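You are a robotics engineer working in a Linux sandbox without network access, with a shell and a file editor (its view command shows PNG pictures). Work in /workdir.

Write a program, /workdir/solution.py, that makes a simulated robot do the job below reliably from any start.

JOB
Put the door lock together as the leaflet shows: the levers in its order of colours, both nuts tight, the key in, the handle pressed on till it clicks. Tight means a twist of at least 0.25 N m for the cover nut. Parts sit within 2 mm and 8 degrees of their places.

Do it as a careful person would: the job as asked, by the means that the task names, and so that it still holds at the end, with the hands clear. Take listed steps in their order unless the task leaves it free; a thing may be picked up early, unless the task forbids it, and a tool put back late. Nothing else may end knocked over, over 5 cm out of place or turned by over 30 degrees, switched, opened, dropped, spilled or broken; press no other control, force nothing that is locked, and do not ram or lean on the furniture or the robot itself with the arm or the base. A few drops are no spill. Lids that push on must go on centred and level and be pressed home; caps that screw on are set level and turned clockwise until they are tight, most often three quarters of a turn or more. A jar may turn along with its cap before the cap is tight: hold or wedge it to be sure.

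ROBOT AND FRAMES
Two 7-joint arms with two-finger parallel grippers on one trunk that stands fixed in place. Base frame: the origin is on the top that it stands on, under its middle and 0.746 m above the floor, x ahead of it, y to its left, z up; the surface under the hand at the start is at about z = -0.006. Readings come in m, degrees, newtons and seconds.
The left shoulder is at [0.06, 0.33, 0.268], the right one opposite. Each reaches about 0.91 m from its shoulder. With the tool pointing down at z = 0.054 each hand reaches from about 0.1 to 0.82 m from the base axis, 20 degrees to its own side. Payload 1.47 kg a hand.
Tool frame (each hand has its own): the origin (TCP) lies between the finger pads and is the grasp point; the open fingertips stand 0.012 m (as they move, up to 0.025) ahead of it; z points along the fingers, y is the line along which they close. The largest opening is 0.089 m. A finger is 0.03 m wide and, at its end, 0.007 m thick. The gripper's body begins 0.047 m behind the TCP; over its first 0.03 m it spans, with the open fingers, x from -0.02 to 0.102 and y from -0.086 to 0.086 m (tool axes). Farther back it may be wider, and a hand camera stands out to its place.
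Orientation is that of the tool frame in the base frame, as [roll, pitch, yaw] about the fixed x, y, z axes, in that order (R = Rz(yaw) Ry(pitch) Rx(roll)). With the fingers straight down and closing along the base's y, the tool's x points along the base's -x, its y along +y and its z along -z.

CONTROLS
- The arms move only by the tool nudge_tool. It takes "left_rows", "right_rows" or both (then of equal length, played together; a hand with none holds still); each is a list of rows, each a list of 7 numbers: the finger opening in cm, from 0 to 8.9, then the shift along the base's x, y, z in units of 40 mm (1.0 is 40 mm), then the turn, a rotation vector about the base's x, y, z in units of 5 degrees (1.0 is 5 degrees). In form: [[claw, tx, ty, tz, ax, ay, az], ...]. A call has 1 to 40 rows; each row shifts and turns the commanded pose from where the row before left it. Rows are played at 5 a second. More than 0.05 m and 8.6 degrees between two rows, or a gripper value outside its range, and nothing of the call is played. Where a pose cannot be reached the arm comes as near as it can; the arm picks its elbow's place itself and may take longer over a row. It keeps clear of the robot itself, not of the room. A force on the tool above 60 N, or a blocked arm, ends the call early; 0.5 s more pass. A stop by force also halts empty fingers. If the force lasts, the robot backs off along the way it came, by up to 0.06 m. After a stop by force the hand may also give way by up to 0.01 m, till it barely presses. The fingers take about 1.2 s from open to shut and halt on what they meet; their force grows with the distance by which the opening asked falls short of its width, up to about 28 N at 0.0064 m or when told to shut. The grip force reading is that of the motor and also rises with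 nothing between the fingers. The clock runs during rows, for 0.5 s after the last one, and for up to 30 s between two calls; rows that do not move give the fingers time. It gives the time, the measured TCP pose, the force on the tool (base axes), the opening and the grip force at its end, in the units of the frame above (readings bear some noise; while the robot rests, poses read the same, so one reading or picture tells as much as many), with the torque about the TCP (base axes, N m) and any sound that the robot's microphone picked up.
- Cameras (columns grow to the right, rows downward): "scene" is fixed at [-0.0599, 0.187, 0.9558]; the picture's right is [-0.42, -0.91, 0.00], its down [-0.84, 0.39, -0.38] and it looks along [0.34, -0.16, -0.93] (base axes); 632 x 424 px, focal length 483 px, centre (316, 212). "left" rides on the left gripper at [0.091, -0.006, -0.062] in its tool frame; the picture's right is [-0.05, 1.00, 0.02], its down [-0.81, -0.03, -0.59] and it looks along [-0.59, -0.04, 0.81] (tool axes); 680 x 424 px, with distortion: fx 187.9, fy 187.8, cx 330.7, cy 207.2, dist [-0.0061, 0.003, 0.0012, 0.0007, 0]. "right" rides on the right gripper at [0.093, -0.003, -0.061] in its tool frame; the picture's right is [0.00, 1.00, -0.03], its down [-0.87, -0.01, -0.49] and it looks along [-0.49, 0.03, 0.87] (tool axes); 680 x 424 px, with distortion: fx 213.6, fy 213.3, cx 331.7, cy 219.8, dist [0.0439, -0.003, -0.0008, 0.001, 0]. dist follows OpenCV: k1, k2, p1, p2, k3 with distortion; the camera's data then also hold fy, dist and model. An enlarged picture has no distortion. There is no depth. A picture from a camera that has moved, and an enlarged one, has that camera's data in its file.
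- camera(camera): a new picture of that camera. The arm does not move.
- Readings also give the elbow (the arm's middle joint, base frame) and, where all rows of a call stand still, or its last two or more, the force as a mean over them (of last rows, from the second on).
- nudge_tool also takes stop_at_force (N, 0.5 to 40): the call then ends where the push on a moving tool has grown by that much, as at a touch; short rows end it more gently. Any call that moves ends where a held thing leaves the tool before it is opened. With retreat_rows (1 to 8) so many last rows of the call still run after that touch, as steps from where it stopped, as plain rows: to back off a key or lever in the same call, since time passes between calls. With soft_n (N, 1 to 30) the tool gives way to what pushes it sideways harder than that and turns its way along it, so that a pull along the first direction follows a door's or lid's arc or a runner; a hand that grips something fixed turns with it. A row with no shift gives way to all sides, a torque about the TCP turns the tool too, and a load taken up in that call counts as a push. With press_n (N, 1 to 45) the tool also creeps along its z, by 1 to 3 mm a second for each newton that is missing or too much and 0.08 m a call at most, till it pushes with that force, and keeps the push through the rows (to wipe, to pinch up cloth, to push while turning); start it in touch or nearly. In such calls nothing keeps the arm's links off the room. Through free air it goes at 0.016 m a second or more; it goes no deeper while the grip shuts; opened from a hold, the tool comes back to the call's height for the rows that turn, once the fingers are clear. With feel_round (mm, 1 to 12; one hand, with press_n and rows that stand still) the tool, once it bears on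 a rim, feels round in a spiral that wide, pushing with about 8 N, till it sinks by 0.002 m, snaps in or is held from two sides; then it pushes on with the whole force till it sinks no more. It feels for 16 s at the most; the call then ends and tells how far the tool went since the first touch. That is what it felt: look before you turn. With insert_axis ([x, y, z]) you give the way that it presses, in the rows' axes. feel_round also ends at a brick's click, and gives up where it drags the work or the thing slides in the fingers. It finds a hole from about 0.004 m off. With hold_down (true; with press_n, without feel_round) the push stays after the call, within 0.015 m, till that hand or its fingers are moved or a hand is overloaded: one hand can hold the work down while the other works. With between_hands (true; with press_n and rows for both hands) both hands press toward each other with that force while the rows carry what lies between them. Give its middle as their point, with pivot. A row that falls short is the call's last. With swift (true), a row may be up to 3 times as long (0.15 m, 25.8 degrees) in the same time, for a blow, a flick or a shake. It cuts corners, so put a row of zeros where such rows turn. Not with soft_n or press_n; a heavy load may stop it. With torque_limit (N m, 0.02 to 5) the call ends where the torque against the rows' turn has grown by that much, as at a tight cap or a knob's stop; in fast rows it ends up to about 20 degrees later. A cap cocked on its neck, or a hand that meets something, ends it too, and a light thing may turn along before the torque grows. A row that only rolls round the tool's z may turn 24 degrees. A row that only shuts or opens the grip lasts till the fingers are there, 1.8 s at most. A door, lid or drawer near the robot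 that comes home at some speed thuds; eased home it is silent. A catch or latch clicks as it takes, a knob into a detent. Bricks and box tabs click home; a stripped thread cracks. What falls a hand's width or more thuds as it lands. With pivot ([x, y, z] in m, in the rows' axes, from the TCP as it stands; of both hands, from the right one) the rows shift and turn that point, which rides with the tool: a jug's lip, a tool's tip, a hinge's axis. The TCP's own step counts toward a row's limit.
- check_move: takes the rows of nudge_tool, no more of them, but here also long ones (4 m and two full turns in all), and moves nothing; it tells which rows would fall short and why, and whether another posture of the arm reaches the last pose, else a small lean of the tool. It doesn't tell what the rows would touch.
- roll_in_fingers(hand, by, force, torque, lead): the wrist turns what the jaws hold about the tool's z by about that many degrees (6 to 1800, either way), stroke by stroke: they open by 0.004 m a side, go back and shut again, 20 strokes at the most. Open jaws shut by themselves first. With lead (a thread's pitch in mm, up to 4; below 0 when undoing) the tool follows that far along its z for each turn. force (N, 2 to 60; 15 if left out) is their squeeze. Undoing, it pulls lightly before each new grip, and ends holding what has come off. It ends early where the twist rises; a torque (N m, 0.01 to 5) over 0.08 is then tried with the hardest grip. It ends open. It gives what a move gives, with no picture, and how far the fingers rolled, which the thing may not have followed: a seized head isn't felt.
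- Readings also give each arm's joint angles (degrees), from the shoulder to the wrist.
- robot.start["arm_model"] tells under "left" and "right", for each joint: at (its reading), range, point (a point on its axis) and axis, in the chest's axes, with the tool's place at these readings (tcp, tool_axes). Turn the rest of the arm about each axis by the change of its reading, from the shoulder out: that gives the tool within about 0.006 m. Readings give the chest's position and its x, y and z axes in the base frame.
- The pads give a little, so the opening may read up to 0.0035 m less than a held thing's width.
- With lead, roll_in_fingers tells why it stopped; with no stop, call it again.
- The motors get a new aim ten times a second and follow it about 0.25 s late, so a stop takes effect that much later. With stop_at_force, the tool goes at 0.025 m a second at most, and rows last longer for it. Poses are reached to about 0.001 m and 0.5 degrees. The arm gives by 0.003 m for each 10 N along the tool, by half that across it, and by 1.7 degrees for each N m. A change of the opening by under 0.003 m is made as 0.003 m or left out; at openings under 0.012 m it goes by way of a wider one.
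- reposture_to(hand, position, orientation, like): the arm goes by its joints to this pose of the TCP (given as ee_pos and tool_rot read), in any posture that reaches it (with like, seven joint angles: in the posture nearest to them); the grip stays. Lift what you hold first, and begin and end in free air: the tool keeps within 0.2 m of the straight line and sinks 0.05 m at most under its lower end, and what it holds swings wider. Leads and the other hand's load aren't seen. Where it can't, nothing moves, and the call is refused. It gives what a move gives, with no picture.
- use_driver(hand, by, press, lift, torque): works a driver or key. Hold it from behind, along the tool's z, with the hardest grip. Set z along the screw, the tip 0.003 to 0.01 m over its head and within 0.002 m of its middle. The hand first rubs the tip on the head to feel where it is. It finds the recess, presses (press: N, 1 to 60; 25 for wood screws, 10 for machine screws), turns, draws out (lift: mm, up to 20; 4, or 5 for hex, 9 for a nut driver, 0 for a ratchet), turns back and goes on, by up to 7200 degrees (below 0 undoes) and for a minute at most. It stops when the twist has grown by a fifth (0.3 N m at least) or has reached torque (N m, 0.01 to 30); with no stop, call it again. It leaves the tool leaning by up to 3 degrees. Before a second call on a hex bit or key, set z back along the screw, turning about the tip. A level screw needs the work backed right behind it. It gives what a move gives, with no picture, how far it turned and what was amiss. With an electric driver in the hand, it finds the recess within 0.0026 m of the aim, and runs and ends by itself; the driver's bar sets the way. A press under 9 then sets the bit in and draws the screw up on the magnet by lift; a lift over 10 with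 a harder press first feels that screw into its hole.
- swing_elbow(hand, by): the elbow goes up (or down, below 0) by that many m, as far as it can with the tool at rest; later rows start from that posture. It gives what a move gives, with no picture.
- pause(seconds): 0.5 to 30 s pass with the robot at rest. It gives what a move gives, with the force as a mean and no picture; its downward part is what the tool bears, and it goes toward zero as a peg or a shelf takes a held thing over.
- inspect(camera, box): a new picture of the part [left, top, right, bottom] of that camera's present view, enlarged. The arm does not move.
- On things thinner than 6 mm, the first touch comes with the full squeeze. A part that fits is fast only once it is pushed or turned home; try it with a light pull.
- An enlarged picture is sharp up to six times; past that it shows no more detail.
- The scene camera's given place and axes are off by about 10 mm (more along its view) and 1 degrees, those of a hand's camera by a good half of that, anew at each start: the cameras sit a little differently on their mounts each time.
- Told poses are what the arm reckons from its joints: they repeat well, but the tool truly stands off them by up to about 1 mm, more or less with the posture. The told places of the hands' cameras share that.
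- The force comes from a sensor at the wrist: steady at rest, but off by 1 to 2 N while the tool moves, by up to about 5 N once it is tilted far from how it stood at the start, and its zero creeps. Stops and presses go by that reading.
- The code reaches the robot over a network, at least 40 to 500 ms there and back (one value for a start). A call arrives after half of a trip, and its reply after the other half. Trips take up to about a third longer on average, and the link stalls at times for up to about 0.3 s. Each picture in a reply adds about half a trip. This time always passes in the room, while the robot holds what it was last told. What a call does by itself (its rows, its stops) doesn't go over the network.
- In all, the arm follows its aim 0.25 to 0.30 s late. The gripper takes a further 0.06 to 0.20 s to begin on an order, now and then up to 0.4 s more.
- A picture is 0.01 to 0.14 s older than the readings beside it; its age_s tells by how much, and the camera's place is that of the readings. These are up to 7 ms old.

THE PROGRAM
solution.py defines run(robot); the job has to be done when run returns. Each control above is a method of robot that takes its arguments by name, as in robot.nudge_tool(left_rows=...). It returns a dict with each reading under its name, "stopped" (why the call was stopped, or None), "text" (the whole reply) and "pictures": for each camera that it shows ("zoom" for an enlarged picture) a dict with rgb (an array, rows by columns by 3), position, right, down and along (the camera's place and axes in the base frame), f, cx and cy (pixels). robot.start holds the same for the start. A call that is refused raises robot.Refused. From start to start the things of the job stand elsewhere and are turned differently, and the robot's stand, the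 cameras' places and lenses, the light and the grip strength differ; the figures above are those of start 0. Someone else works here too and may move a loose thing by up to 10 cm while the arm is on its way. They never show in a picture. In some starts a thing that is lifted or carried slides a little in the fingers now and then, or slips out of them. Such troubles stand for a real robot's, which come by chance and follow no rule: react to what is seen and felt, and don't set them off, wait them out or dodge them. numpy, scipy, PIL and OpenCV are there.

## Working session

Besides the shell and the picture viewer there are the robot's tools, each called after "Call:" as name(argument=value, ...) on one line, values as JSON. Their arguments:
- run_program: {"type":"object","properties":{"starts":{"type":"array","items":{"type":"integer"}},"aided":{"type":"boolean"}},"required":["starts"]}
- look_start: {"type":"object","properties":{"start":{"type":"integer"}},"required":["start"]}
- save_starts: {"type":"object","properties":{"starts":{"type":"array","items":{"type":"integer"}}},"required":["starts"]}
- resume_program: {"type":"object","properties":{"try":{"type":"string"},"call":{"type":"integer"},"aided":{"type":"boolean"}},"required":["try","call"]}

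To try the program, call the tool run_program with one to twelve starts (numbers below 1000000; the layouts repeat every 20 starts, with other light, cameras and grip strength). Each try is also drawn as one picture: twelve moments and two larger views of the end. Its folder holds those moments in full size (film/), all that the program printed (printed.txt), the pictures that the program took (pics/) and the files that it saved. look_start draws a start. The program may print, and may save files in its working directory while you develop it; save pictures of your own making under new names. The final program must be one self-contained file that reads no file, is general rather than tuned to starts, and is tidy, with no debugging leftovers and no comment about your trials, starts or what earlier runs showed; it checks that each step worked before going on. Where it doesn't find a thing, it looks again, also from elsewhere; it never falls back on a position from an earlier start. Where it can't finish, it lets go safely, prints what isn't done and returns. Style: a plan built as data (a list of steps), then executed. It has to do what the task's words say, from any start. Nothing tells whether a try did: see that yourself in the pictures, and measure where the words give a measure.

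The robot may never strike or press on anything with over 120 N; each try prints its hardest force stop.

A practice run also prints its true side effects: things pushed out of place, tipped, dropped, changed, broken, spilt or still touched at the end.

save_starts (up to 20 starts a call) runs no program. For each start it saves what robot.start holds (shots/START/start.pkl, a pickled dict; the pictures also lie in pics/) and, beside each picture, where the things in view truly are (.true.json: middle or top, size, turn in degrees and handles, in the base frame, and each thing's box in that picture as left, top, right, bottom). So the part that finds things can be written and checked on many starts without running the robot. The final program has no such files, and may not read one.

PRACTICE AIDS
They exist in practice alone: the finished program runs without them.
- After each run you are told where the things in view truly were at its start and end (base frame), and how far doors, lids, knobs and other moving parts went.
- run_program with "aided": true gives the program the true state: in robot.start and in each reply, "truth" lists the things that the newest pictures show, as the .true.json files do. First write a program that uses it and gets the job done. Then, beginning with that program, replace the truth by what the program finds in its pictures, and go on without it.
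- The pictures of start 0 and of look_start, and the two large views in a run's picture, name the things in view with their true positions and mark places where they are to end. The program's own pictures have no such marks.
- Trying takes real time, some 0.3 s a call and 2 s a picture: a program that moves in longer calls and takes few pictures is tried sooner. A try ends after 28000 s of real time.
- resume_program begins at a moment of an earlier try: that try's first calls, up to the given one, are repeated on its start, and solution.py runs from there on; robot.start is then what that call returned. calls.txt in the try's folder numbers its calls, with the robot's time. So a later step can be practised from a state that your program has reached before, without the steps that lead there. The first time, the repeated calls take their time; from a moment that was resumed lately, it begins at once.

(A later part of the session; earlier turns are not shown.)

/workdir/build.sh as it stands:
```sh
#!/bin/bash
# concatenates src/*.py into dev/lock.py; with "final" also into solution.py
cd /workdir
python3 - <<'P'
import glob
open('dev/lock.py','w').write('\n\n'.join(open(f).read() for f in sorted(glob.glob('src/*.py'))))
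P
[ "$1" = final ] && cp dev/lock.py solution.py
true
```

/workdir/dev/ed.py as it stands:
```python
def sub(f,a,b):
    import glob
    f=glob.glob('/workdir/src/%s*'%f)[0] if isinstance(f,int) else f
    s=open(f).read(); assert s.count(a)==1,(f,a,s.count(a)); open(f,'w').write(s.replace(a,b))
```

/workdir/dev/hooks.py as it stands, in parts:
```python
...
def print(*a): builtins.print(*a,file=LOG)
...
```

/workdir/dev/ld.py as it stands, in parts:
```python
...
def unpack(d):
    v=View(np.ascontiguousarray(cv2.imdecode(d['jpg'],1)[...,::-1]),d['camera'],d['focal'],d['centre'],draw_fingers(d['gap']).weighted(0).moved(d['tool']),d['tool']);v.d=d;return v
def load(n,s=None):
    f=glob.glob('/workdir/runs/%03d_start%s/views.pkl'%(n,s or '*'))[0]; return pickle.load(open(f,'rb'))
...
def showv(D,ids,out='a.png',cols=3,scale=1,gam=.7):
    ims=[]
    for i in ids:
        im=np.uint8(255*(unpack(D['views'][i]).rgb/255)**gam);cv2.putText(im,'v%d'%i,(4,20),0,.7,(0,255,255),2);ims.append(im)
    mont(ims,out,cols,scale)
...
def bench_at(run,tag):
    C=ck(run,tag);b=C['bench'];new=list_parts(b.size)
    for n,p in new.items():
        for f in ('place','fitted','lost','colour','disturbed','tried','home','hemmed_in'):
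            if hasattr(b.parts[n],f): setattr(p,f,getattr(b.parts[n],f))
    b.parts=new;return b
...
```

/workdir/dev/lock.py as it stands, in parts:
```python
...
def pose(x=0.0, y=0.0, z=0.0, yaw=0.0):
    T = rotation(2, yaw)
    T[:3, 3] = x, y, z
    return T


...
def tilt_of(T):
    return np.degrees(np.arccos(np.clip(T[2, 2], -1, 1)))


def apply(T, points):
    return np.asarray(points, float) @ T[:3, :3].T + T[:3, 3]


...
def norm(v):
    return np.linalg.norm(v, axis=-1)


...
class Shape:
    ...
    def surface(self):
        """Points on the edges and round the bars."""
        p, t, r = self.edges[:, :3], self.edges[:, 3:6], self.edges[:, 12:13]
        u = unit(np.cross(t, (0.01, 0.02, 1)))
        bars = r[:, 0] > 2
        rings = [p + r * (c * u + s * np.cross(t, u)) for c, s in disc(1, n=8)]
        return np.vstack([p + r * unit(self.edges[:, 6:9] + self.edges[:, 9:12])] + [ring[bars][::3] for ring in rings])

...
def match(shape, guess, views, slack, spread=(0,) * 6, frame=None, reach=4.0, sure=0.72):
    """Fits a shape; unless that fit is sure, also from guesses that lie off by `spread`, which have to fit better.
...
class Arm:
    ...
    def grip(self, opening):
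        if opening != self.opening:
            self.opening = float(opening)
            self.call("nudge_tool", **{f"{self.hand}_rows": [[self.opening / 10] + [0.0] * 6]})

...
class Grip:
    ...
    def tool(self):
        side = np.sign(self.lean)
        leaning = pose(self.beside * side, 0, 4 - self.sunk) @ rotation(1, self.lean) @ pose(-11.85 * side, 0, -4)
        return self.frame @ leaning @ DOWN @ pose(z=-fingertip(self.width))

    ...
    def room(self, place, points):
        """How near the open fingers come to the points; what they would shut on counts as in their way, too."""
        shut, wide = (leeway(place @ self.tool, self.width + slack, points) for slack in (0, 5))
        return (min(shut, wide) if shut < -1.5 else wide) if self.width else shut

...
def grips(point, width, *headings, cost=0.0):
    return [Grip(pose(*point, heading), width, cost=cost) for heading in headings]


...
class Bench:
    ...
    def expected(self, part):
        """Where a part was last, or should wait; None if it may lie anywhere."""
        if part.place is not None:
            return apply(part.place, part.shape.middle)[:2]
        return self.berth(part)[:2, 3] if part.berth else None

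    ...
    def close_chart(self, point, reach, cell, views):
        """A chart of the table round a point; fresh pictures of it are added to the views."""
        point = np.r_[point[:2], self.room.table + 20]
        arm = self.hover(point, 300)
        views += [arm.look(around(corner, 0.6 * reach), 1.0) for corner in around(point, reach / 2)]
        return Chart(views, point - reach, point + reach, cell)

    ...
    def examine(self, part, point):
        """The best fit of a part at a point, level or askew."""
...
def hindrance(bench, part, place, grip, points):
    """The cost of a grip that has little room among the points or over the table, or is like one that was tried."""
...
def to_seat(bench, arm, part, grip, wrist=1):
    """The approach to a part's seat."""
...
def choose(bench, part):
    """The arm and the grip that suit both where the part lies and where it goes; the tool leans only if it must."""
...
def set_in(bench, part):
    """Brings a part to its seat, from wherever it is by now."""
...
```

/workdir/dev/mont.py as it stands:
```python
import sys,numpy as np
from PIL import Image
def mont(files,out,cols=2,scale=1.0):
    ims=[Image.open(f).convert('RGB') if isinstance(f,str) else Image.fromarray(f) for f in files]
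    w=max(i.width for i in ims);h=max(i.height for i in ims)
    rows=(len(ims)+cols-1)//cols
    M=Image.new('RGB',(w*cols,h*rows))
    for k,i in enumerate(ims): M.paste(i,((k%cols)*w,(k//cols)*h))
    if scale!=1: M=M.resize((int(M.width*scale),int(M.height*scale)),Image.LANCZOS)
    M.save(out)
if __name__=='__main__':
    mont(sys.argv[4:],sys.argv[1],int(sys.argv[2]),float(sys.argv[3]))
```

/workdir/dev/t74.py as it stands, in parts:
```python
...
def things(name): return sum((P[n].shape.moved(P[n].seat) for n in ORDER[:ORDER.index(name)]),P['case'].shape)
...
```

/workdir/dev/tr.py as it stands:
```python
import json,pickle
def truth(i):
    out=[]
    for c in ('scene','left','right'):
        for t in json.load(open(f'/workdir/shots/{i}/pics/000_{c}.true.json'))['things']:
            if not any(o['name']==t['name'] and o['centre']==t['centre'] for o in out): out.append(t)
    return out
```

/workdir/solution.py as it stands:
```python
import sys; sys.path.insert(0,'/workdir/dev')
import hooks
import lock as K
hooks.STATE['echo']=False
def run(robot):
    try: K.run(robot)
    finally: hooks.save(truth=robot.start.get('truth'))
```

```bash
cd /workdir && awk '/== set_in third lever/,/gripped anew/' runs/069_start180/log.txt | cut -c1-170 | head -60; echo; awk '/== set_in spacer/,/gripped anew/' runs/069_start162/log.txt | cut -c1-170 | head -36; sed -n '/^def draw_key/,/^def /p' src/35_drawings.py
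```

```text
== set_in third lever call 223 cpu 78
   choose right [40.  0.  0.  0.  0.  0.] lean 0 w 24.5 cost 0  room 20.0 at [204. 140.  -6.   0.   0.  97.] v88 0s
   #224 t341 r repos [199.  180.3 123.4] g29.2 F [-0.2  0.2  0.7] [ 66.  18.   9. 112.  -4.  50. -19.] cl33  
      fit66 v88 third lever: 0.48 seen 220 [-5.92 -5.11  0.18  0.15  0.06 -0.2 ] 1.5s 
   #226 t344 r nudge [199.3 180.1 123.7] g35.2 F [-0.1  0.3  0.7]  
   #227 t348 r nudge [205.2 174.5  36.6] g35.2 F [-0.2  0.4  0.7] {'stop_at_force': 6} 
      fit67 v89 third lever: 0.44 seen 182 [-6.11  0.89  0.34  0.03 -0.03 -0.24] 1.5s 
   #229 t351 r pause [205.  174.6  37. ] g35.2 F [-0.2  0.3  0.6] {'seconds': 0.6} 
   #230 t353 r nudge [204.7 172.2  33.2] g35.2 F [-0.5 -0.5  2.3] {'stop_at_force': 5} stopped in row 4 (right hand) TOUCH
PRINT Setback: the fingers met something beside the third lever.
   #231 t355 r nudge [204.5 171.9 119.1] g35.2 F [-0.1  0.5  0.4]  
   LOOSE third lever [-121.75   75.45  -10.82   -0.01    0.28  145.54]
   CHOOSE right [40.  0.  0.  0.  0.  0.] lean 0 w 24.5 cost 0  room 20.0 at [210. 128.  -6.   0.   0.  96.] v90 1s
   #232 t356 r repos [205.5 168.7 123.7] g35.2 F [-0.3  0.3  0.5] [ 79.  17.  -6. 114.   3.  50. -24.] cl45  
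      fit68 v90 third lever: 0.41 seen 205 [ 2.07 -0.52 -0.07 -0.02  0.02  0.13] 1.5s 
   #234 t362 r nudge [205.1 170.   37.1] g35.2 F [-0.2  0.5  0.5] {'stop_at_force': 6} 
      fit69 v91 third lever: 0.44 seen 184 [-1.33  0.35  0.1   0.01 -0.02 -0.07] 1.5s 
   #236 t365 r pause [205.3 169.8  37.1] g35.2 F [-0.3  0.3  0.8] {'seconds': 0.6} 
   #237 t367 r nudge [205.5 169.9  33.3] g35.2 F [-0.2  0.4  1.2] {'stop_at_force': 5} stopped in row 3 (right hand) TOUCH
PRINT Setback: the fingers met something beside the third lever.
   #238 t369 r nudge [205.5 169.5 118.8] g35.2 F [-0.1  0.2  0.5]  
   SEEK third lever 92
   #239 t371 r repos [257.  141.1 198.7] g35.2 F [-0.1  0.4  0.5] [  42.   10.   15.  113.   30.   61. -112.] cl78  
   #240 t373 r nudge [257.2 141.2 197.4] g88.8 F [-0.1  0.4  0.5]  
   cand third lever 0.79(208,141,10 y96 t0) 0.74(320,159,9 y98 t0) 0.72(207,140,15 y96 t0) 0.71(208,141,12 y96 t179) 0.68(320,159,12 y98 t179) 9s
   #245 t384 r repos [320.7 153.3 132.8] g88.8 F [0.  0.4 0.7] [  37.   24.   17.  105.   26.   58. -116.] cl103  
   #247 t387 r repos [354.4 -17.9 467.7] g88.8 F [-0.5  0.2  0.4] [ 25.  -1.  10.  79.  19. 106. -88.] cl34  
   #248 t388 r repos [416.7 -73.9 457.4] g88.8 F [-0.1 -0.1  0.4] [ -0.  -8.  22.  90.  22.  96. -62.] cl17  
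   #249 t390 r repos [ 219.7 -331.9  577.8] g88.8 F [-0.2  0.5  0.4] [-38. -35.  19.  80.  -0. 135.   2.] cl72  
   #250 t394 l repos [209.8 218.6 128.8] g37.6 F [-0.2  1.4  0.2] [-80. -33.  56. 154.  10.  78. 141.] cl70  
   #251 t396 l nudge [209.4 218.7 129.9] g88.8 F [-0.2  1.1  0.1]  
   #253 t399 l repos [297.1 350.7 593.5] g88.8 F [0.  1.  0.1] [  4. -20.   0.  70.   0. 130.  -0.] cl131  
   #254 t401 r repos [ 299.6 -271.3  523.7] g88.8 F [-0.2  0.1  0.6] [-18. -27.  20.  88.   4. 124. -32.] cl35  
   #255 t404 r repos [220.9 123.8 132.6] g88.8 F [0.2 0.  1. ] [  36.   20.   26.  111.   18.   66. -131.] cl78  
   cand third lever 0.90(208,140,9 y96 t0) 0.67(208,141,12 y96 t179) 0.51(206,141,1 y97 t0) 0.49(205,141,4 y96 t179) 0.47(210,139,17 y95 t0) 1s
   cand third lever 0.88(208,140,8 y96 t0) 0.67(208,140,11 y96 t179) 0.59(209,139,2 y96 t0) 0.59(209,139,4 y96 t179) 0.56(206,143,17 y96 t0) 1s
   cand third lever 0.89(207,140,8 y96 t0) 0.72(208,140,11 y96 t179) 0.63(209,141,2 y96 t0) 0.57(209,141,4 y96 t179) 0.52(205,138,17 y94 t0) 1s
      fit70 v98 third lever: 0.74 seen 683 [-0.39  0.31 -0.73 -0.02  0.09 -0.14] 0.1s CONFIRM
      fit71 v98 third lever: 0.60 seen 478 [-0.44 -0.17  0.33 -0.03 -0.02  0.15] 0.2s CONFIRM
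      fit72 v98 third lever: 0.74 seen 683 [-1.66 -1.76  6.98  0.05  0.08 -1.17] 0.2s CONFIRM
      fit73 v98 third lever: 0.60 seen 478 [-1.68  2.3  -7.36 -0.07  0.04  0.22] 0.2s CONFIRM
      fit74 v98 third lever: 0.74 seen 683 [ 0.33  0.09 -0.09 -0.02  0.09 -0.19] 0.0s CONFIRM
      fit75 v98 third lever: 0.60 seen 478 [ 0.36 -0.22 -0.03 -0.03 -0.03  0.35] 0.2s CONFIRM
      fit76 v98 third lever: 0.73 seen 683 [1.6  0.75 6.37 0.02 0.13 0.07] 0.0s CONFIRM
      fit77 v98 third lever: 0.60 seen 478 [ 1.65 -0.77 -7.33 -0.05 -0.12  0.29] 0.2s CONFIRM
      fit78 v98 third lever: 0.74 seen 683 [-0.03 -0.26 -0.03 -0.02  0.09 -0.17] 0.0s CONFIRM
      fit79 v98 third lever: 0.60 seen 478 [-0.05 -0.01 -0.26 -0.02 -0.03  0.16] 0.2s CONFIRM
      fit80 v98 third lever: 0.74 seen 683 [-0.9   0.9   6.28  0.06  0.09 -0.24] 0.2s CONFIRM
      fit81 v98 third lever: 0.60 seen 478 [-0.94 -0.99 -7.36 -0.07  0.04  0.19] 0.2s CONFIRM
      fit82 v98 third lever: 0.74 seen 683 [ 0.01 -0.   -0.   -0.27  0.17 -0.01] 0.0s CONFIRM
   EXAMINED third lever at [206. 163.  12.] -> 0.74 [205.7 162.8  10.1] up [-0. -0.  1.] low 15.1 v98 6s
   LOOSE third lever [-131.99   82.31    3.6    -0.18    0.06  145.49]
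   CHOOSE right [ 22.   0.   0.   0.   0. -90.] lean 0 w 59.9 cost 0 SPARE room 20.0 at [208. 141.   9.  -0.   0.  96.] v99 2s
   #257 t412 r repos [213.  109.8 173.1] g88.8 F [0.  0.4 0.9] [  35.   14.   27.  111.   17.   71. -131.] cl82  
   #258 t417 r repos [205.9 162.6 120. ] g88.8 F [-0.1  0.2  0.5] [ 69.  16.   5. 116.  -2.  49.  68.] cl49  
      fit83 v99 third lever: 0.80 seen 217 [-0.16 -1.61  0.18  0.02  0.02  0.15] 0.0s 
   #260 t419 r nudge [206.  162.6 119.9] g70.8 F [-0.1  0.1  0.4]  
   #261 t422 r nudge [207.1 162.5  47.6] g70.8 F [-0.1  0.2  0.9] {'stop_at_force': 6} 
      fit84 v100 third lever: 0.78 seen 204 [-0.01  0.47  0.01 -0.05  0.04  0.25] 0.1s 
   #263 t424 r pause [207.1 162.5  47.7] g70.8 F [-0.2  0.1  0.8] {'seconds': 0.6} 

== set_in spacer call 318 cpu 109
   choose right [0. 0. 1. 0. 0. 0.] lean 0 w 15.5 cost 0  room 16.6 at [ 284. -134.    0.    0.    0.   30.] v123 8s
   #319 t587 r repos [ 283.8 -133.3  130.2] g29.6 F [ 0.5 -0.6  0.1] [ 42. -26.  -1. 159.  -1.  47.  12.] cl121  
      fit102 v123 spacer: 0.77 seen 164 [-0.21  1.93  0.09  0.02 -0.02 -0.03] 0.0s 
   #321 t589 r nudge [ 284.  -133.8  130.2] g26.7 F [ 0.1 -0.5  0. ]  
   #322 t593 r nudge [ 282.  -132.5   45.9] g26.7 F [-0.2  0.1  0.4] {'stop_at_force': 6} 
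      fit103 v124 spacer: 0.83 seen 152 [-0.04 -0.41  0.02  0.03 -0.06  0.01] 0.0s 
   #324 t595 r pause [ 282.  -132.3   45.4] g26.7 F [ 0.6 -0.1 -0.1] {'seconds': 0.6} 
   #325 t596 r nudge [ 282.7 -133.    33.5] g26.7 F [-0.1 -0.5  0. ] {'stop_at_force': 5} 
   #326 t598 r nudge [ 282.5 -132.7   31.3] g26.7 F [ 0.2 -0.4  0.5] {'stop_at_force': 3} stopped in row 6 (right hand) TOUCH
PRINT Setback: the fingers met something beside the spacer.
   #327 t600 r nudge [ 282.4 -132.5  126.1] g26.7 F [ 0.1 -0.6  0.1]  
   LOOSE spacer [165.57 248.37 -17.23   0.09  -0.06   3.83]
   CHOOSE right [0. 0. 1. 0. 0. 0.] lean 0 w 15.5 cost 0  room 11.3 at [ 283. -133.    0.    0.    0.  -60.] v125 9s
   #328 t612 r repos [ 282.3 -132.6  130.6] g26.7 F [ 0.3 -0.2  0. ] [ 36. -26.   6. 159.   4.  47.  99.] cl125  
      fit104 v125 spacer: 0.78 seen 164 [-0.02  0.22  0.14  0.01  0.02 -0.03] 0.0s 
   #330 t616 r nudge [ 282.4 -132.9   45.2] g26.7 F [-0.1 -0.2  0.1] {'stop_at_force': 6} 
      fit105 v126 spacer: 0.85 seen 152 [ 0.05 -0.38  0.02  0.02 -0.03 -0.03] 0.0s 
   #332 t618 r pause [ 282.4 -132.8   45.4] g26.7 F [-0.1 -0.3  0. ] {'seconds': 0.6} 
   #333 t619 r nudge [ 281.8 -133.7   33.5] g26.7 F [-0.2 -0.4 -0.2] {'stop_at_force': 5} 
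   #334 t622 r nudge [ 282.3 -133.4   31.4] g26.7 F [ 0.  -0.2 -0.1] {'stop_at_force': 3} stopped in row 8 (right hand) TOUCH
PRINT Setback: the fingers met something beside the spacer.
   #335 t624 r nudge [ 281.9 -133.4  125.9] g26.7 F [ 0.2 -0.5 -0.2]  
   SEEK spacer 127
   #336 t626 r repos [ 253.4 -101.2  204.4] g26.7 F [ 1.3 -0.4 -1.5] [ 63. -16.   6. 139. -24.  80. 132.] cl125  
   #337 t628 r nudge [ 253.5 -100.9  203.8] g88.7 F [ 1.  -0.6 -1.4]  
   cand spacer 0.88(282,-132,0 y0 t0) 0.84(282,-132,7 y0 t0) 0.76(282,-132,15 y0 t0) 0.65(282,-132,23 y0 t0) 0.43(282,-131,31 y0 t0) 3s
   #342 t633 r repos [ 318.7 -101.2  138.6] g88.7 F [ 1.  -0.2 -1.7] [ 67.  -4.  -9. 139. -31.  67. 132.] cl93  
   #344 t638 r repos [ 220.  -331.5  578.8] g88.7 F [ 0.6  0.  -0.2] [-38. -34.  20.  80.  -0. 135.   1.] cl125  
   #345 t641 l repos [286.2 -71.  140.6] g88.7 F [-0.1  0.1 -0.2] [-33.  21. -19. 107. -18.  76. 132.] cl95  
   #347 t643 l repos [ 278.9 -165.6  141.2] g88.7 F [0.  0.4 0.2] [-40.  23. -17. 107. -31.  59. 108.] cl63  
   cand spacer 0.74(282,-132,0 y0 t0) 0.67(285,-132,7 y0 t0) 0.54(287,-132,15 y0 t0) 0.45(290,-131,23 y0 t0) 0.35(292,-131,31 y0 t0) 0s
   cand spacer 0.76(282,-133,0 y0 t0) 0.70(280,-131,7 y0 t0) 0.57(279,-129,15 y0 t0) 0.47(278,-126,23 y0 t0) 0.38(276,-125,31 y0 t0) 0s
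   cand spacer 0.76(282,-133,0 y0 t0) 0.73(281,-135,7 y0 t0) 0.59(279,-137,15 y0 t0) 0.44(278,-140,23 y0 t0) 0.36(276,-141,31 y0 t0) 0s
      fit106 v133 spacer: 0.54 seen 514 [-0.5  -1.52 -0.31  0.03 -0.   -0.22] 0.1s CONFIRM
      fit107 v133 spacer: 0.30 seen 513 [ 0.21  0.01  0.63  0.02 -0.03 -0.02] 0.1s CONFIRM
def draw_key():
    """The steps of the bit differ from key to key, so it counts for little."""
    bow = prism(disc(12.13, n=60), -2.3, 2.3, radius=1.1) + rod((0, 0, -1.8), (0, 0, 1.8), 12.13).weighted(3)
    shank = (rod((0, 0, 2.6), (0, 0, 48), 2.86) + solid([disc(2.8)], 1.6, 48)
             + turned([(1.8, 0), (2.86, 1.6), (2.86, 1.7)]))
    bit = box(-1.3, 1.3, -10, -2, 5.5, 17, 0.3).weighted(0.4)
    return bow.moved(pose(z=61.2) @ rotation(1, 90)) + shank + bit


def draw_spindle():
```

```bash
cd /workdir && python3 - <<'P'
import glob,re,numpy as np
R=[]
for f in sorted(glob.glob('runs/0[456]*_start*/log.txt')):
    d=None
    for l in open(f):
        m=re.match(r'\s+DEPTH \[(.*?)\]',l)
        if m: d=np.array(m[1].split(),float)
        m=re.match(r'\s+(FITTED|LOOSE) key \[(.*?)\]',l)
        if m:
            v=np.array(m[2].split(),float)
            if abs(v[:3]).max()<2: R.append((d[1],d[3],v[3],v[4]))
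            break
for r in sorted(R): print('%.2f %.1f -> %.1f %.1f'%r,end=' | ')
P
sed -n '/^def draw_case/,/^def draw_l/p' src/35_drawings.py | grep -n -i "keyway"; sed -n '/^def draw_cover/,/^def /p' src/35_drawings.py
```

```text
-5.18 -1.0 -> 6.2 0.3 | -0.67 0.1 -> 3.8 -0.5 | -0.66 -0.4 -> -0.5 0.0 | -0.62 -0.0 -> -0.3 0.1 | -0.62 0.1 -> 3.5 0.6 | -0.54 -0.0 -> 5.3 0.0 | -0.54 0.0 -> -2.9 -2.0 | -0.28 0.1 -> -0.1 0.0 | -0.25 -0.2 -> -0.7 -0.2 | -0.23 0.0 -> -0.3 0.1 | -0.20 -0.2 -> -0.0 -0.1 | -0.20 0.1 -> 4.1 -0.4 | -0.13 -0.1 -> 2.5 -2.3 | -0.10 -0.1 -> 3.5 -0.6 | -0.10 0.1 -> 4.8 -0.7 | -0.09 -0.1 -> 1.9 -1.2 | -0.05 0.2 -> 4.0 -0.7 | -0.02 0.1 -> -0.2 -0.1 | 0.06 -0.1 -> -0.5 0.1 | 0.11 -0.1 -> 3.9 -0.7 | 0.13 0.1 -> 2.2 -1.5 | 0.27 -0.1 -> -0.2 -0.4 | 0.30 0.1 -> 4.6 -0.3 | 0.35 0.0 -> 2.2 0.1 | 0.39 -0.2 -> -3.7 -1.8 | 0.42 0.1 -> 5.8 0.1 | 0.46 -0.2 -> -0.2 -0.0 | 0.46 -0.0 -> -0.3 -0.2 | 0.47 -0.0 -> -0.5 -0.2 | 0.50 0.0 -> 1.3 -0.1 | 0.52 -0.0 -> 3.0 0.1 | 0.54 0.2 -> 0.0 0.4 | 0.55 -0.1 -> 6.9 -0.3 | 0.56 0.3 -> 0.6 -0.1 | 0.58 -0.1 -> 3.7 -0.4 | 0.61 0.1 -> -0.6 -0.4 | 0.61 0.2 -> 2.8 -0.7 | 0.66 0.2 -> 0.2 -0.1 | 0.75 0.1 -> 3.2 0.2 | 1.01 0.1 -> -3.8 1.0 | 1.22 -0.7 -> -0.5 0.2 | 1.24 0.8 -> -4.9 -0.1 | 12:    shape += turned([(6.76, FLOOR), (6.76, 6.87), (5.29, 6.87), (3.33, 5.05), (3.33, FLOOR)], *KEYWAY)
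def draw_cover():
    x, y = KEYWAY
    keyhole = [*disc(3.77, x, y, 12)[np.r_[10:12, 0:9]], (x - 2.16, -45.8), (x + 2.16, -45.8)]
    holes = [disc(10.0, *HUB, 36), keyhole] + [disc(3.5, *stud, 14) for stud in STUDS]
    return (prism(rectangle(-72.5, 72.5, -50.3, 50.3), 0, LID - RIM, holes)
            + box(-8.63, 24.0, -13.38, 1.75, LID - RIM, 12.1, 0.6))


def draw_nut():
```

```bash
cd /workdir/dev && export OMP_NUM_THREADS=1 && grep -n "SEEK key" ../runs/069_start175/log.txt | head; awk '/SEEK key 325/,/EXAMINED key at \[330/' ../runs/069_start175/log.txt | grep cand | cut -c1-220 | head -2;  grep -B14 "SEEK key 325" ../runs/069_start175/log.txt | cut -c1-170; python3 - <<'P'
from ld import *
D=load(69,175)
showv(D,[217,325,326,338,339,340],cols=3,scale=.7)
P
```

```text
973:   SEEK key 221
1041:   SEEK key 234
1195:   SEEK key 261
1533:   SEEK key 325
2166:   SEEK key 439
   cand key 0.55(294,406,18 y-92 t81) 0.53(295,409,10 y-92 t81) 0.53(296,395,35 y179 t89) 0.53(304,404,10 y2 t81) 0.53(295,412,2 y-92 t81) 22s
   cand key 0.44(357,410,2 y58 t89) 0.43(359,410,2 y61 t90) 0.43(358,410,-5 y-99 t90) 0.42(361,415,27 y-90 t89) 0.41(362,415,35 y-90 t89) 3s
   #1125 t2350 r nudge [344.2 -24.3 196.8] g14.4 F [0.3 0.9 1.6] {'stop_at_force': 6} 
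      fit505 v324 key: 0.69 seen 241 [ 1.14  0.03  1.24  0.21 -0.62 -0.73] 0.1s CONFIRM
   #1127 t2352 r nudge [336.5 -16.3 195.2] g14.4 F [0.3 0.8 1.5] {'stop_at_force': 5} 
   #1128 t2354 r nudge [337.3 -16.8 195.1] g4.4 F [-0.6  2.1  1.2]  
   #1129 t2356 l nudge [309.2  45.9 182.8] g23.1 F [ 0.1 -0.1  0.1]  
   #1130 t2358 l nudge [356.5  96.2 195.5] g23.1 F [-0.1 -0.2  0.3]  
   #1131 t2361 l repos [296.7 351.1 594.2] g23.1 F [ 0.6 -0.6 -0.1] [  3. -20.   1.  70.   0. 130.  -1.] cl134  
   #1132 t2362 r repos [341.5  -9.6 296.4] g4.0 F [0.4 0.6 1.3] [ 32.  19. -18. 111.  65. 116.  21.] cl61  
   #1133 t2365 r repos [267.  310.7 171.7] g4.0 F [0.1 0.5 0.2] [ 70.  46.   4.  60.  -3.  74. -17.] cl62  
   #1134 t2370 r nudge [266.6 310.9  77.2] g4.0 F [0.  0.5 1. ] {'stop_at_force': 5} 
   #1135 t2374 r nudge [267.2 311.5  67.3] g4.0 F [0.  0.3 2.3] {'stop_at_force': 3} stopped in row 14 (right hand) TOUCH
   #1136 t2375 r nudge [267.1 311.4  67.2] g10.0 F [0.  0.5 1. ]  
   #1137 t2377 r nudge [266.8 310.9 116. ] g10.0 F [-0.5  0.3  1. ]  
PRINT Setback: the key has to be gripped anew.
   SEEK key 325
```

View /workdir/dev/a.png

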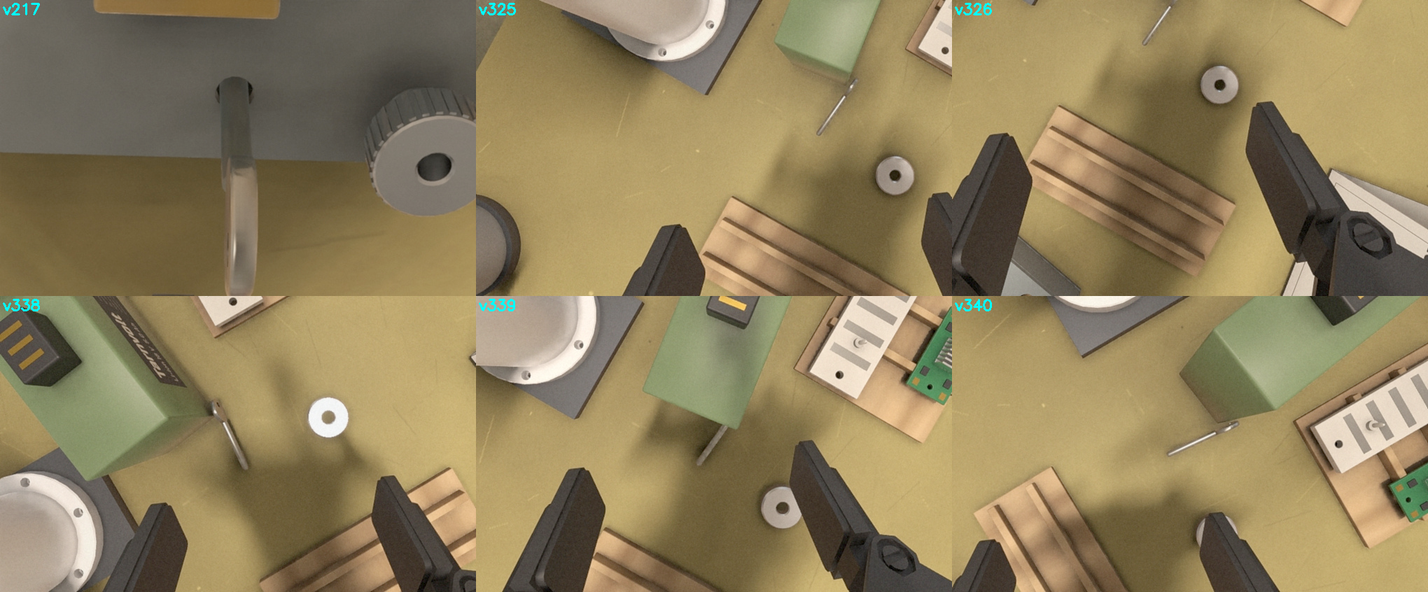

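```bash
cd /workdir/dev && export OMP_NUM_THREADS=1 && python3 - <<'P'
from ed import sub
sub(70,'''def hindrance(bench, part, place, grip, points):
    """The cost of a grip that has little room among the points or over the table, or is like one that was tried."""''','''def hindrance(bench, part, place, grip, points, tried):
    """The cost of a grip that has little room among the points or over the table, or is like those that were tried."""''')
sub(70,'''    likeness = sum((tool[:3, 1] @ tried[:3, 1]) ** 2 for tried in part.tried
                   if grip.width and norm((tool - tried)[:3, 3]) < 30)
''','''    likeness = sum((tool[:3, 1] @ T[:3, 1]) ** 2 for T in tried if grip.width and norm((tool - T)[:3, 3]) < 30)
''')
sub(70,"    points, options = things.surface(), []\n    case =","    points, tried, options = things.surface(), part.tried if place is part.place else (), []\n    case =")
sub(70,"hindrance(bench, part, T, grip, points) +","hindrance(bench, part, T, grip, points, tried) +")
sub(70,'''    """The most promising of many grips."""
''','''    """The most promising of many grips."""
    def cost(grip):
        return grip.cost + hindrance(bench, part, part.place, grip, points, part.tried)

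''')
sub(70,"key=lambda grip: grip.cost + hindrance(bench, part, part.place, grip, points))[:16]","key=cost)[:16]")
sub(70,'''    for _ in range(2):
        set_in(bench, part)
        if tilt_of(part.fitted) > 2:''','''    for limit in (2, 2, 4.5, 4.5):
        set_in(bench, part)
        if tilt_of(part.fitted) > limit:''')
sub(65,'''        chart, limit = self.close_chart(spot, 180''','''        if part.fallen and not views:
            yield self.examine(part, np.r_[spot, self.room.table + 12])
        chart, limit = self.close_chart(spot, 180''')
sub(65,'"""The fits of a part at the likeliest points round a spot that have not been examined yet."""','"""The fits of a part where it was let go, and at the likeliest points round a spot that are still unexamined."""')
P
cd ..; ./build.sh; grep -n "hindrance(" src/*.py; awk 'length>120' dev/lock.py; cd dev; cat > t82.py <<'P'
from ld import *
D=load(69,175); b=bench_at('069_start175','seek 325'); p=b.parts['key']
b.circle=lambda *a:[unpack(D['views'][i]) for i in (338,339,340)]
t=time.time(); f=b.examine(p,np.r_[b.expected(p),b.room.table+12]); print(f.score,apply(f.pose,p.shape.middle),f.pose[2,:3],time.time()-t)
b=bench_at('069_start175','choose 218'); p=b.parts['key']
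arm,g,pl,q=choose(b,p); print(arm.hand,g.lean,g.spare,to_seat(b,arm,p,g)[0])
p.tried*=4
arm,g,pl,q=choose(b,p); print(arm.hand,g.lean,g.spare,to_seat(b,arm,p,g)[0])
P
python3 t82.py
```

```text
src/70_steps.py:12:def hindrance(bench, part, place, grip, points, tried):
src/70_steps.py:39:            cost += hindrance(bench, part, T, grip, points, tried) + 10 * things.hides(sample, eye, 20).mean()
src/70_steps.py:72:        return grip.cost + hindrance(bench, part, part.place, grip, points, part.tried)
        """The fits of a part where it was let go, and at the likeliest points round a spot that are still unexamined."""
0.44388714034364596 [266.2  321.26   3.79] [0. 1. 0.] 11.41763687133789
left 0 False 2.2033278583512295
left 0 False 2.2033278583512295
```

```bash
cd /workdir/dev && export OMP_NUM_THREADS=1 && python3 - <<'P'
from ed import sub
sub(65,'"""The fits of a part where it was let go, and at the likeliest points round a spot that are still unexamined."""','"""The fits of a part where it was let go, and at the likeliest unexamined points round a spot."""')
sub(60,'socketed=True, mate="cover", wobble=2, play=3.5, weight=0.5),','socketed=True, mate="cover", wobble=2, play=3.5, weight=0.5, clarity=0.9),')
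P
cd ..; ./build.sh final; cp -r src dev/src_070; awk 'length>120' solution.py; python3 - <<'P'
import ast,re,builtins,collections
s=open('solution.py').read(); t=ast.parse(s)
words=collections.Counter(re.findall(r'\w+',s))
names=set()
for n in ast.walk(t):
    if isinstance(n,(ast.FunctionDef,ast.ClassDef)): names.add(n.name)
    if isinstance(n,ast.Name) and isinstance(n.ctx,ast.Store): names.add(n.id)
    if isinstance(n,ast.arg): names.add(n.arg)
    if isinstance(n,ast.alias): names.add(n.asname or n.name)
    if isinstance(n,ast.ExceptHandler) and n.name: names.add(n.name)
print('once',[n for n in names if words[n]<2])
print('undefined',{n.id for n in ast.walk(t) if isinstance(n,ast.Name) and n.id not in names and not hasattr(builtins,n.id)})
for f in ast.walk(t):
    if isinstance(f,ast.FunctionDef):
        st={n.id for n in ast.walk(f) if isinstance(n,ast.Name) and isinstance(n.ctx,ast.Store)}|{a.arg for a in f.args.args}
        ld={n.id for n in ast.walk(f) if isinstance(n,ast.Name) and isinstance(n.ctx,ast.Load)}
        if st-ld-{'_','self'}: print(f.name,st-ld-{'_','self'})
import symtable
top={x.get_name() for x in symtable.symtable(s,'s','exec').get_symbols() if x.is_assigned() or x.is_imported()}
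def walk(tb):
    for x in tb.get_symbols():
        if x.is_global() and x.get_name() not in top and not hasattr(builtins,x.get_name()): print('global?',tb.get_name(),x.get_name())
    for c in tb.get_children(): walk(c)
walk(symtable.symtable(s,'s','exec'))
P
grep -n "print(\|open(\|pickle\|truth" solution.py; grep -n "#" solution.py | grep -v "# -----"
```

```text
once ['__post_init__', '__add__']
undefined set()
2550:            print(f"Setback: {setback}.")
2571:            print(f"Stopped: {defeat}. Not done: {', '.join(step.text for step in plan[k:])}.")
2573:    print("The lock is together.")
2197:# With its middle this far along the case, a lever that lies beside its seat has both ends clear of the posts.
```

Call:
run_program(starts=[181,182,183,185,195])

```text
start 181: the program ran to its end; ended at 1832 s after 936 calls; force stops 0; side effects: none; picture: runs/070_start181/film.png
truly, at the start (base frame, m): lock case middle [0.3, 0.01, 0.012], turned -106.0 degrees; red lock lever middle [0.323, 0.159, 0.008], turned -100.0 degrees; yellow lock lever middle [0.272, 0.17, 0.008], turned -103.0 degrees; green lock lever middle [0.432, 0.132, 0.008], turned -103.0 degrees; blue lock lever middle [0.373, 0.147, 0.008], turned -105.0 degrees; latch bolt middle [0.458, -0.082, 0.002], turned 88.0 degrees; dead bolt middle [0.389, -0.059, 0.002], turned 83.0 degrees; brass follower middle [0.17, 0.148, 0.004], turned -108.0 degrees; nylon spacer middle [0.327, 0.227, -0.005], turned -83.0 degrees; handle rose middle [0.355, 0.271, -0.004], turned -92.0 degrees; lock cover middle [0.206, -0.293, 0.014], turned 4.0 degrees; square spindle middle [0.359, -0.192, 0.024], turned 170.0 degrees; door key middle [0.362, -0.245, 0.032], turned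 -92.0 degrees; coil spring middle [0.386, -0.298, 0.019], turned 92.0 degrees; cover nut middle [0.46, 0.239, 0.002], turned 116.0 degrees; cover nut middle [0.553, 0.122, 0.002], turned 79.0 degrees
truly, at the end (base frame, m): lock case middle [0.303, 0.006, 0.012], turned -106.0 degrees; red lock lever middle [0.288, -0.002, 0.0], turned -106.0 degrees; yellow lock lever middle [0.288, -0.003, 0.003], turned -106.0 degrees; green lock lever middle [0.288, -0.002, 0.006], turned -106.0 degrees; blue lock lever middle [0.288, -0.003, 0.009], turned -106.0 degrees; latch bolt middle [0.33, -0.013, 0.004], turned -106.0 degrees; dead bolt middle [0.283, -0.021, 0.005], turned -106.0 degrees; brass follower middle [0.332, 0.051, 0.007], turned -103.0 degrees; nylon spacer middle [0.294, 0.019, 0.013], turned 21.0 degrees; handle rose middle [0.325, 0.054, 0.024], turned 73.0 degrees; lock cover middle [0.304, 0.007, 0.023], turned -105.0 degrees; square spindle middle [0.324, 0.053, 0.023], turned -103.0 degrees; door key middle [0.266, -0.001, 0.032], turned -106.0 degrees; coil spring middle [0.316, -0.04, 0.006], turned 75.0 degrees; cover nut middle [0.251, -0.036, 0.03], turned -137.0 degrees; cover nut middle [0.33, 0.017, 0.03], turned 27.0 degrees
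Setback: the rose does not sit right.
The lock is together.

start 182: the program ran to its end; ended at 1464 s after 947 calls; force stops 0; side effects: none; picture: runs/070_start182/film.png
truly, at the start (base frame, m): lock case middle [0.248, -0.436, 0.02], turned -108.0 degrees; red lock lever middle [0.251, -0.197, 0.017], turned 102.0 degrees; yellow lock lever middle [0.372, -0.221, 0.017], turned 69.0 degrees; green lock lever middle [0.309, -0.21, 0.017], turned 79.0 degrees; blue lock lever middle [0.191, -0.193, 0.017], turned 78.0 degrees; latch bolt middle [0.345, -0.453, 0.009], turned -107.0 degrees; dead bolt middle [0.425, -0.469, 0.01], turned -92.0 degrees; brass follower middle [0.428, -0.271, 0.012], turned 164.0 degrees; nylon spacer middle [0.282, -0.133, 0.002], turned -109.0 degrees; handle rose middle [0.334, -0.116, 0.004], turned -85.0 degrees; lock cover middle [0.176, -0.666, 0.023], turned 49.0 degrees; square spindle middle [0.38, -0.597, 0.032], turned 85.0 degrees; door key middle [0.377, -0.65, 0.04], turned -93.0 degrees; coil spring middle [0.373, -0.713, 0.027], turned -93.0 degrees; cover nut middle [0.409, -0.128, 0.009], turned 138.0 degrees; cover nut middle [0.203, -0.067, 0.009], turned 115.0 degrees
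truly, at the end (base frame, m): lock case middle [0.257, -0.445, 0.02], turned -107.0 degrees; red lock lever middle [0.243, -0.454, 0.008], turned -108.0 degrees; yellow lock lever middle [0.242, -0.453, 0.011], turned -108.0 degrees; green lock lever middle [0.242, -0.453, 0.014], turned -108.0 degrees; blue lock lever middle [0.242, -0.453, 0.017], turned -108.0 degrees; latch bolt middle [0.283, -0.466, 0.012], turned -107.0 degrees; dead bolt middle [0.236, -0.473, 0.012], turned -107.0 degrees; brass follower middle [0.287, -0.401, 0.015], turned -108.0 degrees; nylon spacer middle [0.249, -0.432, 0.021], turned -68.0 degrees; handle rose middle [0.281, -0.399, 0.032], turned 17.0 degrees; lock cover middle [0.257, -0.446, 0.031], turned -107.0 degrees; square spindle middle [0.28, -0.399, 0.031], turned 162.0 degrees; door key middle [0.219, -0.452, 0.039], turned -103.0 degrees; cover nut middle [0.204, -0.486, 0.037], turned -111.0 degrees; cover nut middle [0.285, -0.435, 0.037], turned -107.0 degrees; door handle middle [0.294, -0.353, 0.064], turned -108.0 degrees
The lock is together.

start 183: the program ran to its end; ended at 1754 s after 913 calls; force stops 0; side effects: none; picture: runs/070_start183/film.png
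truly, at the start (base frame, m): lock case middle [0.287, 0.021, 0.019], turned -106.0 degrees; red lock lever middle [0.245, 0.17, 0.016], turned -85.0 degrees; yellow lock lever middle [0.362, 0.173, 0.016], turned -77.0 degrees; green lock lever middle [0.311, 0.171, 0.016], turned 84.0 degrees; blue lock lever middle [0.425, 0.175, 0.016], turned 79.0 degrees; latch bolt middle [0.384, 0.025, 0.009], turned -94.0 degrees; dead bolt middle [0.464, 0.042, 0.009], turned -81.0 degrees; brass follower middle [0.216, 0.3, 0.012], turned -81.0 degrees; nylon spacer middle [0.328, 0.271, 0.002], turned -84.0 degrees; handle rose middle [0.324, 0.34, 0.003], turned -129.0 degrees; lock cover middle [0.16, -0.185, 0.021], turned -160.0 degrees; square spindle middle [0.366, -0.187, 0.031], turned -26.0 degrees; door key middle [0.354, -0.239, 0.04], turned -103.0 degrees; coil spring middle [0.325, -0.291, 0.026], turned 73.0 degrees; cover nut middle [0.48, 0.323, 0.009], turned 88.0 degrees; cover nut middle [0.499, 0.191, 0.009], turned 98.0 degrees
truly, at the end (base frame, m): lock case middle [0.294, 0.025, 0.019], turned -103.0 degrees; red lock lever middle [0.28, 0.015, 0.008], turned -103.0 degrees; yellow lock lever middle [0.28, 0.015, 0.011], turned -103.0 degrees; green lock lever middle [0.28, 0.015, 0.013], turned -103.0 degrees; blue lock lever middle [0.28, 0.015, 0.016], turned -103.0 degrees; latch bolt middle [0.322, 0.006, 0.012], turned -103.0 degrees; dead bolt middle [0.275, -0.004, 0.012], turned -103.0 degrees; brass follower middle [0.321, 0.07, 0.015], turned -104.0 degrees; nylon spacer middle [0.285, 0.037, 0.021], turned -37.0 degrees; handle rose middle [0.313, 0.073, 0.031], turned 38.0 degrees; lock cover middle [0.294, 0.025, 0.031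], turned -102.0 degrees; square spindle middle [0.313, 0.072, 0.031], turned 76.0 degrees; door key middle [0.257, 0.016, 0.039], turned -103.0 degrees; cover nut middle [0.244, -0.02, 0.037], turned -6.0 degrees; cover nut middle [0.321, 0.037, 0.037], turned -144.0 degrees; door handle middle [0.324, 0.119, 0.064], turned -103.0 degrees
Setback: the second nut is not where it should be.
The lock is together.

start 185: the program ran to its end; ended at 1453 s after 947 calls; force stops 0; side effects: none; picture: runs/070_start185/film.png
truly, at the start (base frame, m): lock case middle [0.315, 0.05, 0.011], turned -90.0 degrees; red lock lever middle [0.219, 0.184, 0.007], turned 129.0 degrees; yellow lock lever middle [0.319, 0.246, 0.007], turned 125.0 degrees; green lock lever middle [0.263, 0.216, 0.007], turned -60.0 degrees; blue lock lever middle [0.166, 0.152, 0.007], turned -55.0 degrees; latch bolt middle [0.428, 0.031, 0.001], turned -97.0 degrees; dead bolt middle [0.484, 0.092, 0.002], turned -88.0 degrees; brass follower middle [0.215, 0.376, 0.004], turned -118.0 degrees; nylon spacer middle [0.415, 0.316, -0.005], turned -122.0 degrees; handle rose middle [0.467, 0.305, -0.004], turned -94.0 degrees; lock cover middle [0.305, -0.178, 0.015], turned 99.0 degrees; square spindle middle [0.428, -0.126, 0.023], turned -155.0 degrees; door key middle [0.438, -0.177, 0.032], turned -78.0 degrees; coil spring middle [0.466, -0.227, 0.018], turned 113.0 degrees; cover nut middle [0.388, 0.399, 0.001], turned 136.0 degrees; cover nut middle [0.449, 0.253, 0.001], turned 110.0 degrees
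truly, at the end (base frame, m): lock case middle [0.323, 0.051, 0.011], turned -92.0 degrees; red lock lever middle [0.311, 0.039, 0.0], turned -92.0 degrees; yellow lock lever middle [0.311, 0.039, 0.003], turned -92.0 degrees; green lock lever middle [0.312, 0.039, 0.006], turned -92.0 degrees; blue lock lever middle [0.311, 0.039, 0.008], turned -92.0 degrees; latch bolt middle [0.353, 0.038, 0.004], turned -92.0 degrees; dead bolt middle [0.311, 0.02, 0.004], turned -92.0 degrees; brass follower middle [0.34, 0.1, 0.007], turned -91.0 degrees; nylon spacer middle [0.312, 0.061, 0.013], turned 161.0 degrees; handle rose middle [0.332, 0.1, 0.023], turned 69.0 degrees; lock cover middle [0.323, 0.051, 0.023], turned -91.0 degrees; square spindle middle [0.332, 0.1, 0.022], turned -91.0 degrees; door key middle [0.287, 0.035, 0.031], turned -91.0 degrees; coil spring middle [0.347, 0.009, 0.006], turned 89.0 degrees; cover nut middle [0.346, 0.067, 0.029], turned 166.0 degrees; cover nut middle [0.284, -0.002, 0.029], turned -157.0 degrees
Setback: the spacer is not where it should be.
The lock is together.

start 195: the program ran to its end; ended at 2470 s after 1352 calls; force stops 0; side effects: none; picture: runs/070_start195/film.png
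truly, at the start (base frame, m): lock case middle [0.268, -0.041, 0.012], turned -99.0 degrees; red lock lever middle [0.245, 0.143, 0.009], turned -93.0 degrees; yellow lock lever middle [0.406, 0.144, 0.009], turned -89.0 degrees; green lock lever middle [0.301, 0.143, 0.009], turned -94.0 degrees; blue lock lever middle [0.353, 0.144, 0.009], turned -93.0 degrees; latch bolt middle [0.444, -0.048, 0.002], turned 87.0 degrees; dead bolt middle [0.365, -0.066, 0.002], turned 93.0 degrees; brass follower middle [0.126, 0.266, 0.004], turned -79.0 degrees; nylon spacer middle [0.268, 0.31, -0.005], turned -117.0 degrees; handle rose middle [0.354, 0.29, -0.004], turned -34.0 degrees; lock cover middle [0.282, -0.224, 0.014], turned 71.0 degrees; square spindle middle [0.405, -0.161, 0.024], turned 160.0 degrees; door key middle [0.399, -0.213, 0.032], turned -97.0 degrees; coil spring middle [0.412, -0.277, 0.019], turned 79.0 degrees; cover nut middle [0.386, 0.372, 0.002], turned 122.0 degrees; cover nut middle [0.448, 0.292, 0.002], turned 92.0 degrees
truly, at the end (base frame, m): lock case middle [0.269, -0.037, 0.012], turned -100.0 degrees; red lock lever middle [0.255, -0.047, 0.0], turned -101.0 degrees; yellow lock lever middle [0.255, -0.047, 0.003], turned -101.0 degrees; green lock lever middle [0.255, -0.047, 0.006], turned -100.0 degrees; blue lock lever middle [0.255, -0.047, 0.009], turned -100.0 degrees; latch bolt middle [0.296, -0.054, 0.005], turned -100.0 degrees; dead bolt middle [0.251, -0.066, 0.005], turned -100.0 degrees; nylon spacer middle [0.259, -0.025, 0.013], turned 99.0 degrees; handle rose middle [0.286, 0.011, 0.024], turned 1.0 degrees; lock cover middle [0.269, -0.036, 0.023], turned -100.0 degrees; square spindle middle [0.285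, 0.011, 0.023], turned -99.0 degrees; door key middle [0.23, -0.046, 0.031], turned -100.0 degrees; coil spring middle [0.286, -0.081, 0.006], turned -100.0 degrees; cover nut middle [0.222, -0.083, 0.029], turned -162.0 degrees; cover nut middle [0.294, -0.024, 0.029], turned -89.0 degrees; door handle middle [0.293, 0.057, 0.056], turned -99.0 degrees
Setback: the left hand did not get there: stopped in row 5 (left hand): the held thing left the tool; the commanded pose is now the measured one.
Setback: the fourth lever is not in the fingers.
Setback: the fourth lever has to be gripped anew.
Setback: the hand met something over the spacer.
Setback: the left arm was stopped: stopped (left hand): the held thing left the tool; the commanded pose is now the measured one.
Setback: the second nut does not come tight.
The lock is together.
```

```bash
cd /workdir; ls runs/070_start195 | head; wc -l runs/070_start195/calls.txt; sed -n '700,712p' runs/070_start195/calls.txt | cut -c1-260; grep -n "left the tool\|snap\|crack\|thud" runs/070_start*/calls.txt | cut -c1-200; ls runs/070_start195/pics | wc -l; uptime; ps aux --sort=-%cpu | head -4 | cut -c1-150
```

```text
calls.txt
film
film.png
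pics
printed.txt
solution.py
1352 runs/070_start195/calls.txt
700 1289.4 s nudge_tool
701 1290.8 s nudge_tool
702 1295.3 s nudge_tool
703 1296.7 s nudge_tool
704 1299.0 s nudge_tool
705 1300.6 s nudge_tool
706 1304.6 s nudge_tool
707 1306.1 s nudge_tool
708 1308.3 s nudge_tool
709 1310.0 s nudge_tool
710 1313.6 s nudge_tool
711 1315.0 s nudge_tool
712 1317.3 s nudge_tool
646
 20:40:57 up 1 day, 12:57,  0 users,  load average: 0.02, 0.04, 0.01
USER       PID %CPU %MEM    VSZ   RSS TTY      STAT START   TIME COMMAND
root         1  0.3  0.3  68568 15428 ?        S<Ll Jan04   7:34 /process_api --firecracker-init --addr 0.0.0.0:2024 --max-ws-buffer-size 32768 --bloc
root     21084  0.3  0.0      0     0 ?        I    18:58   0:20 [kdamond.0]
```

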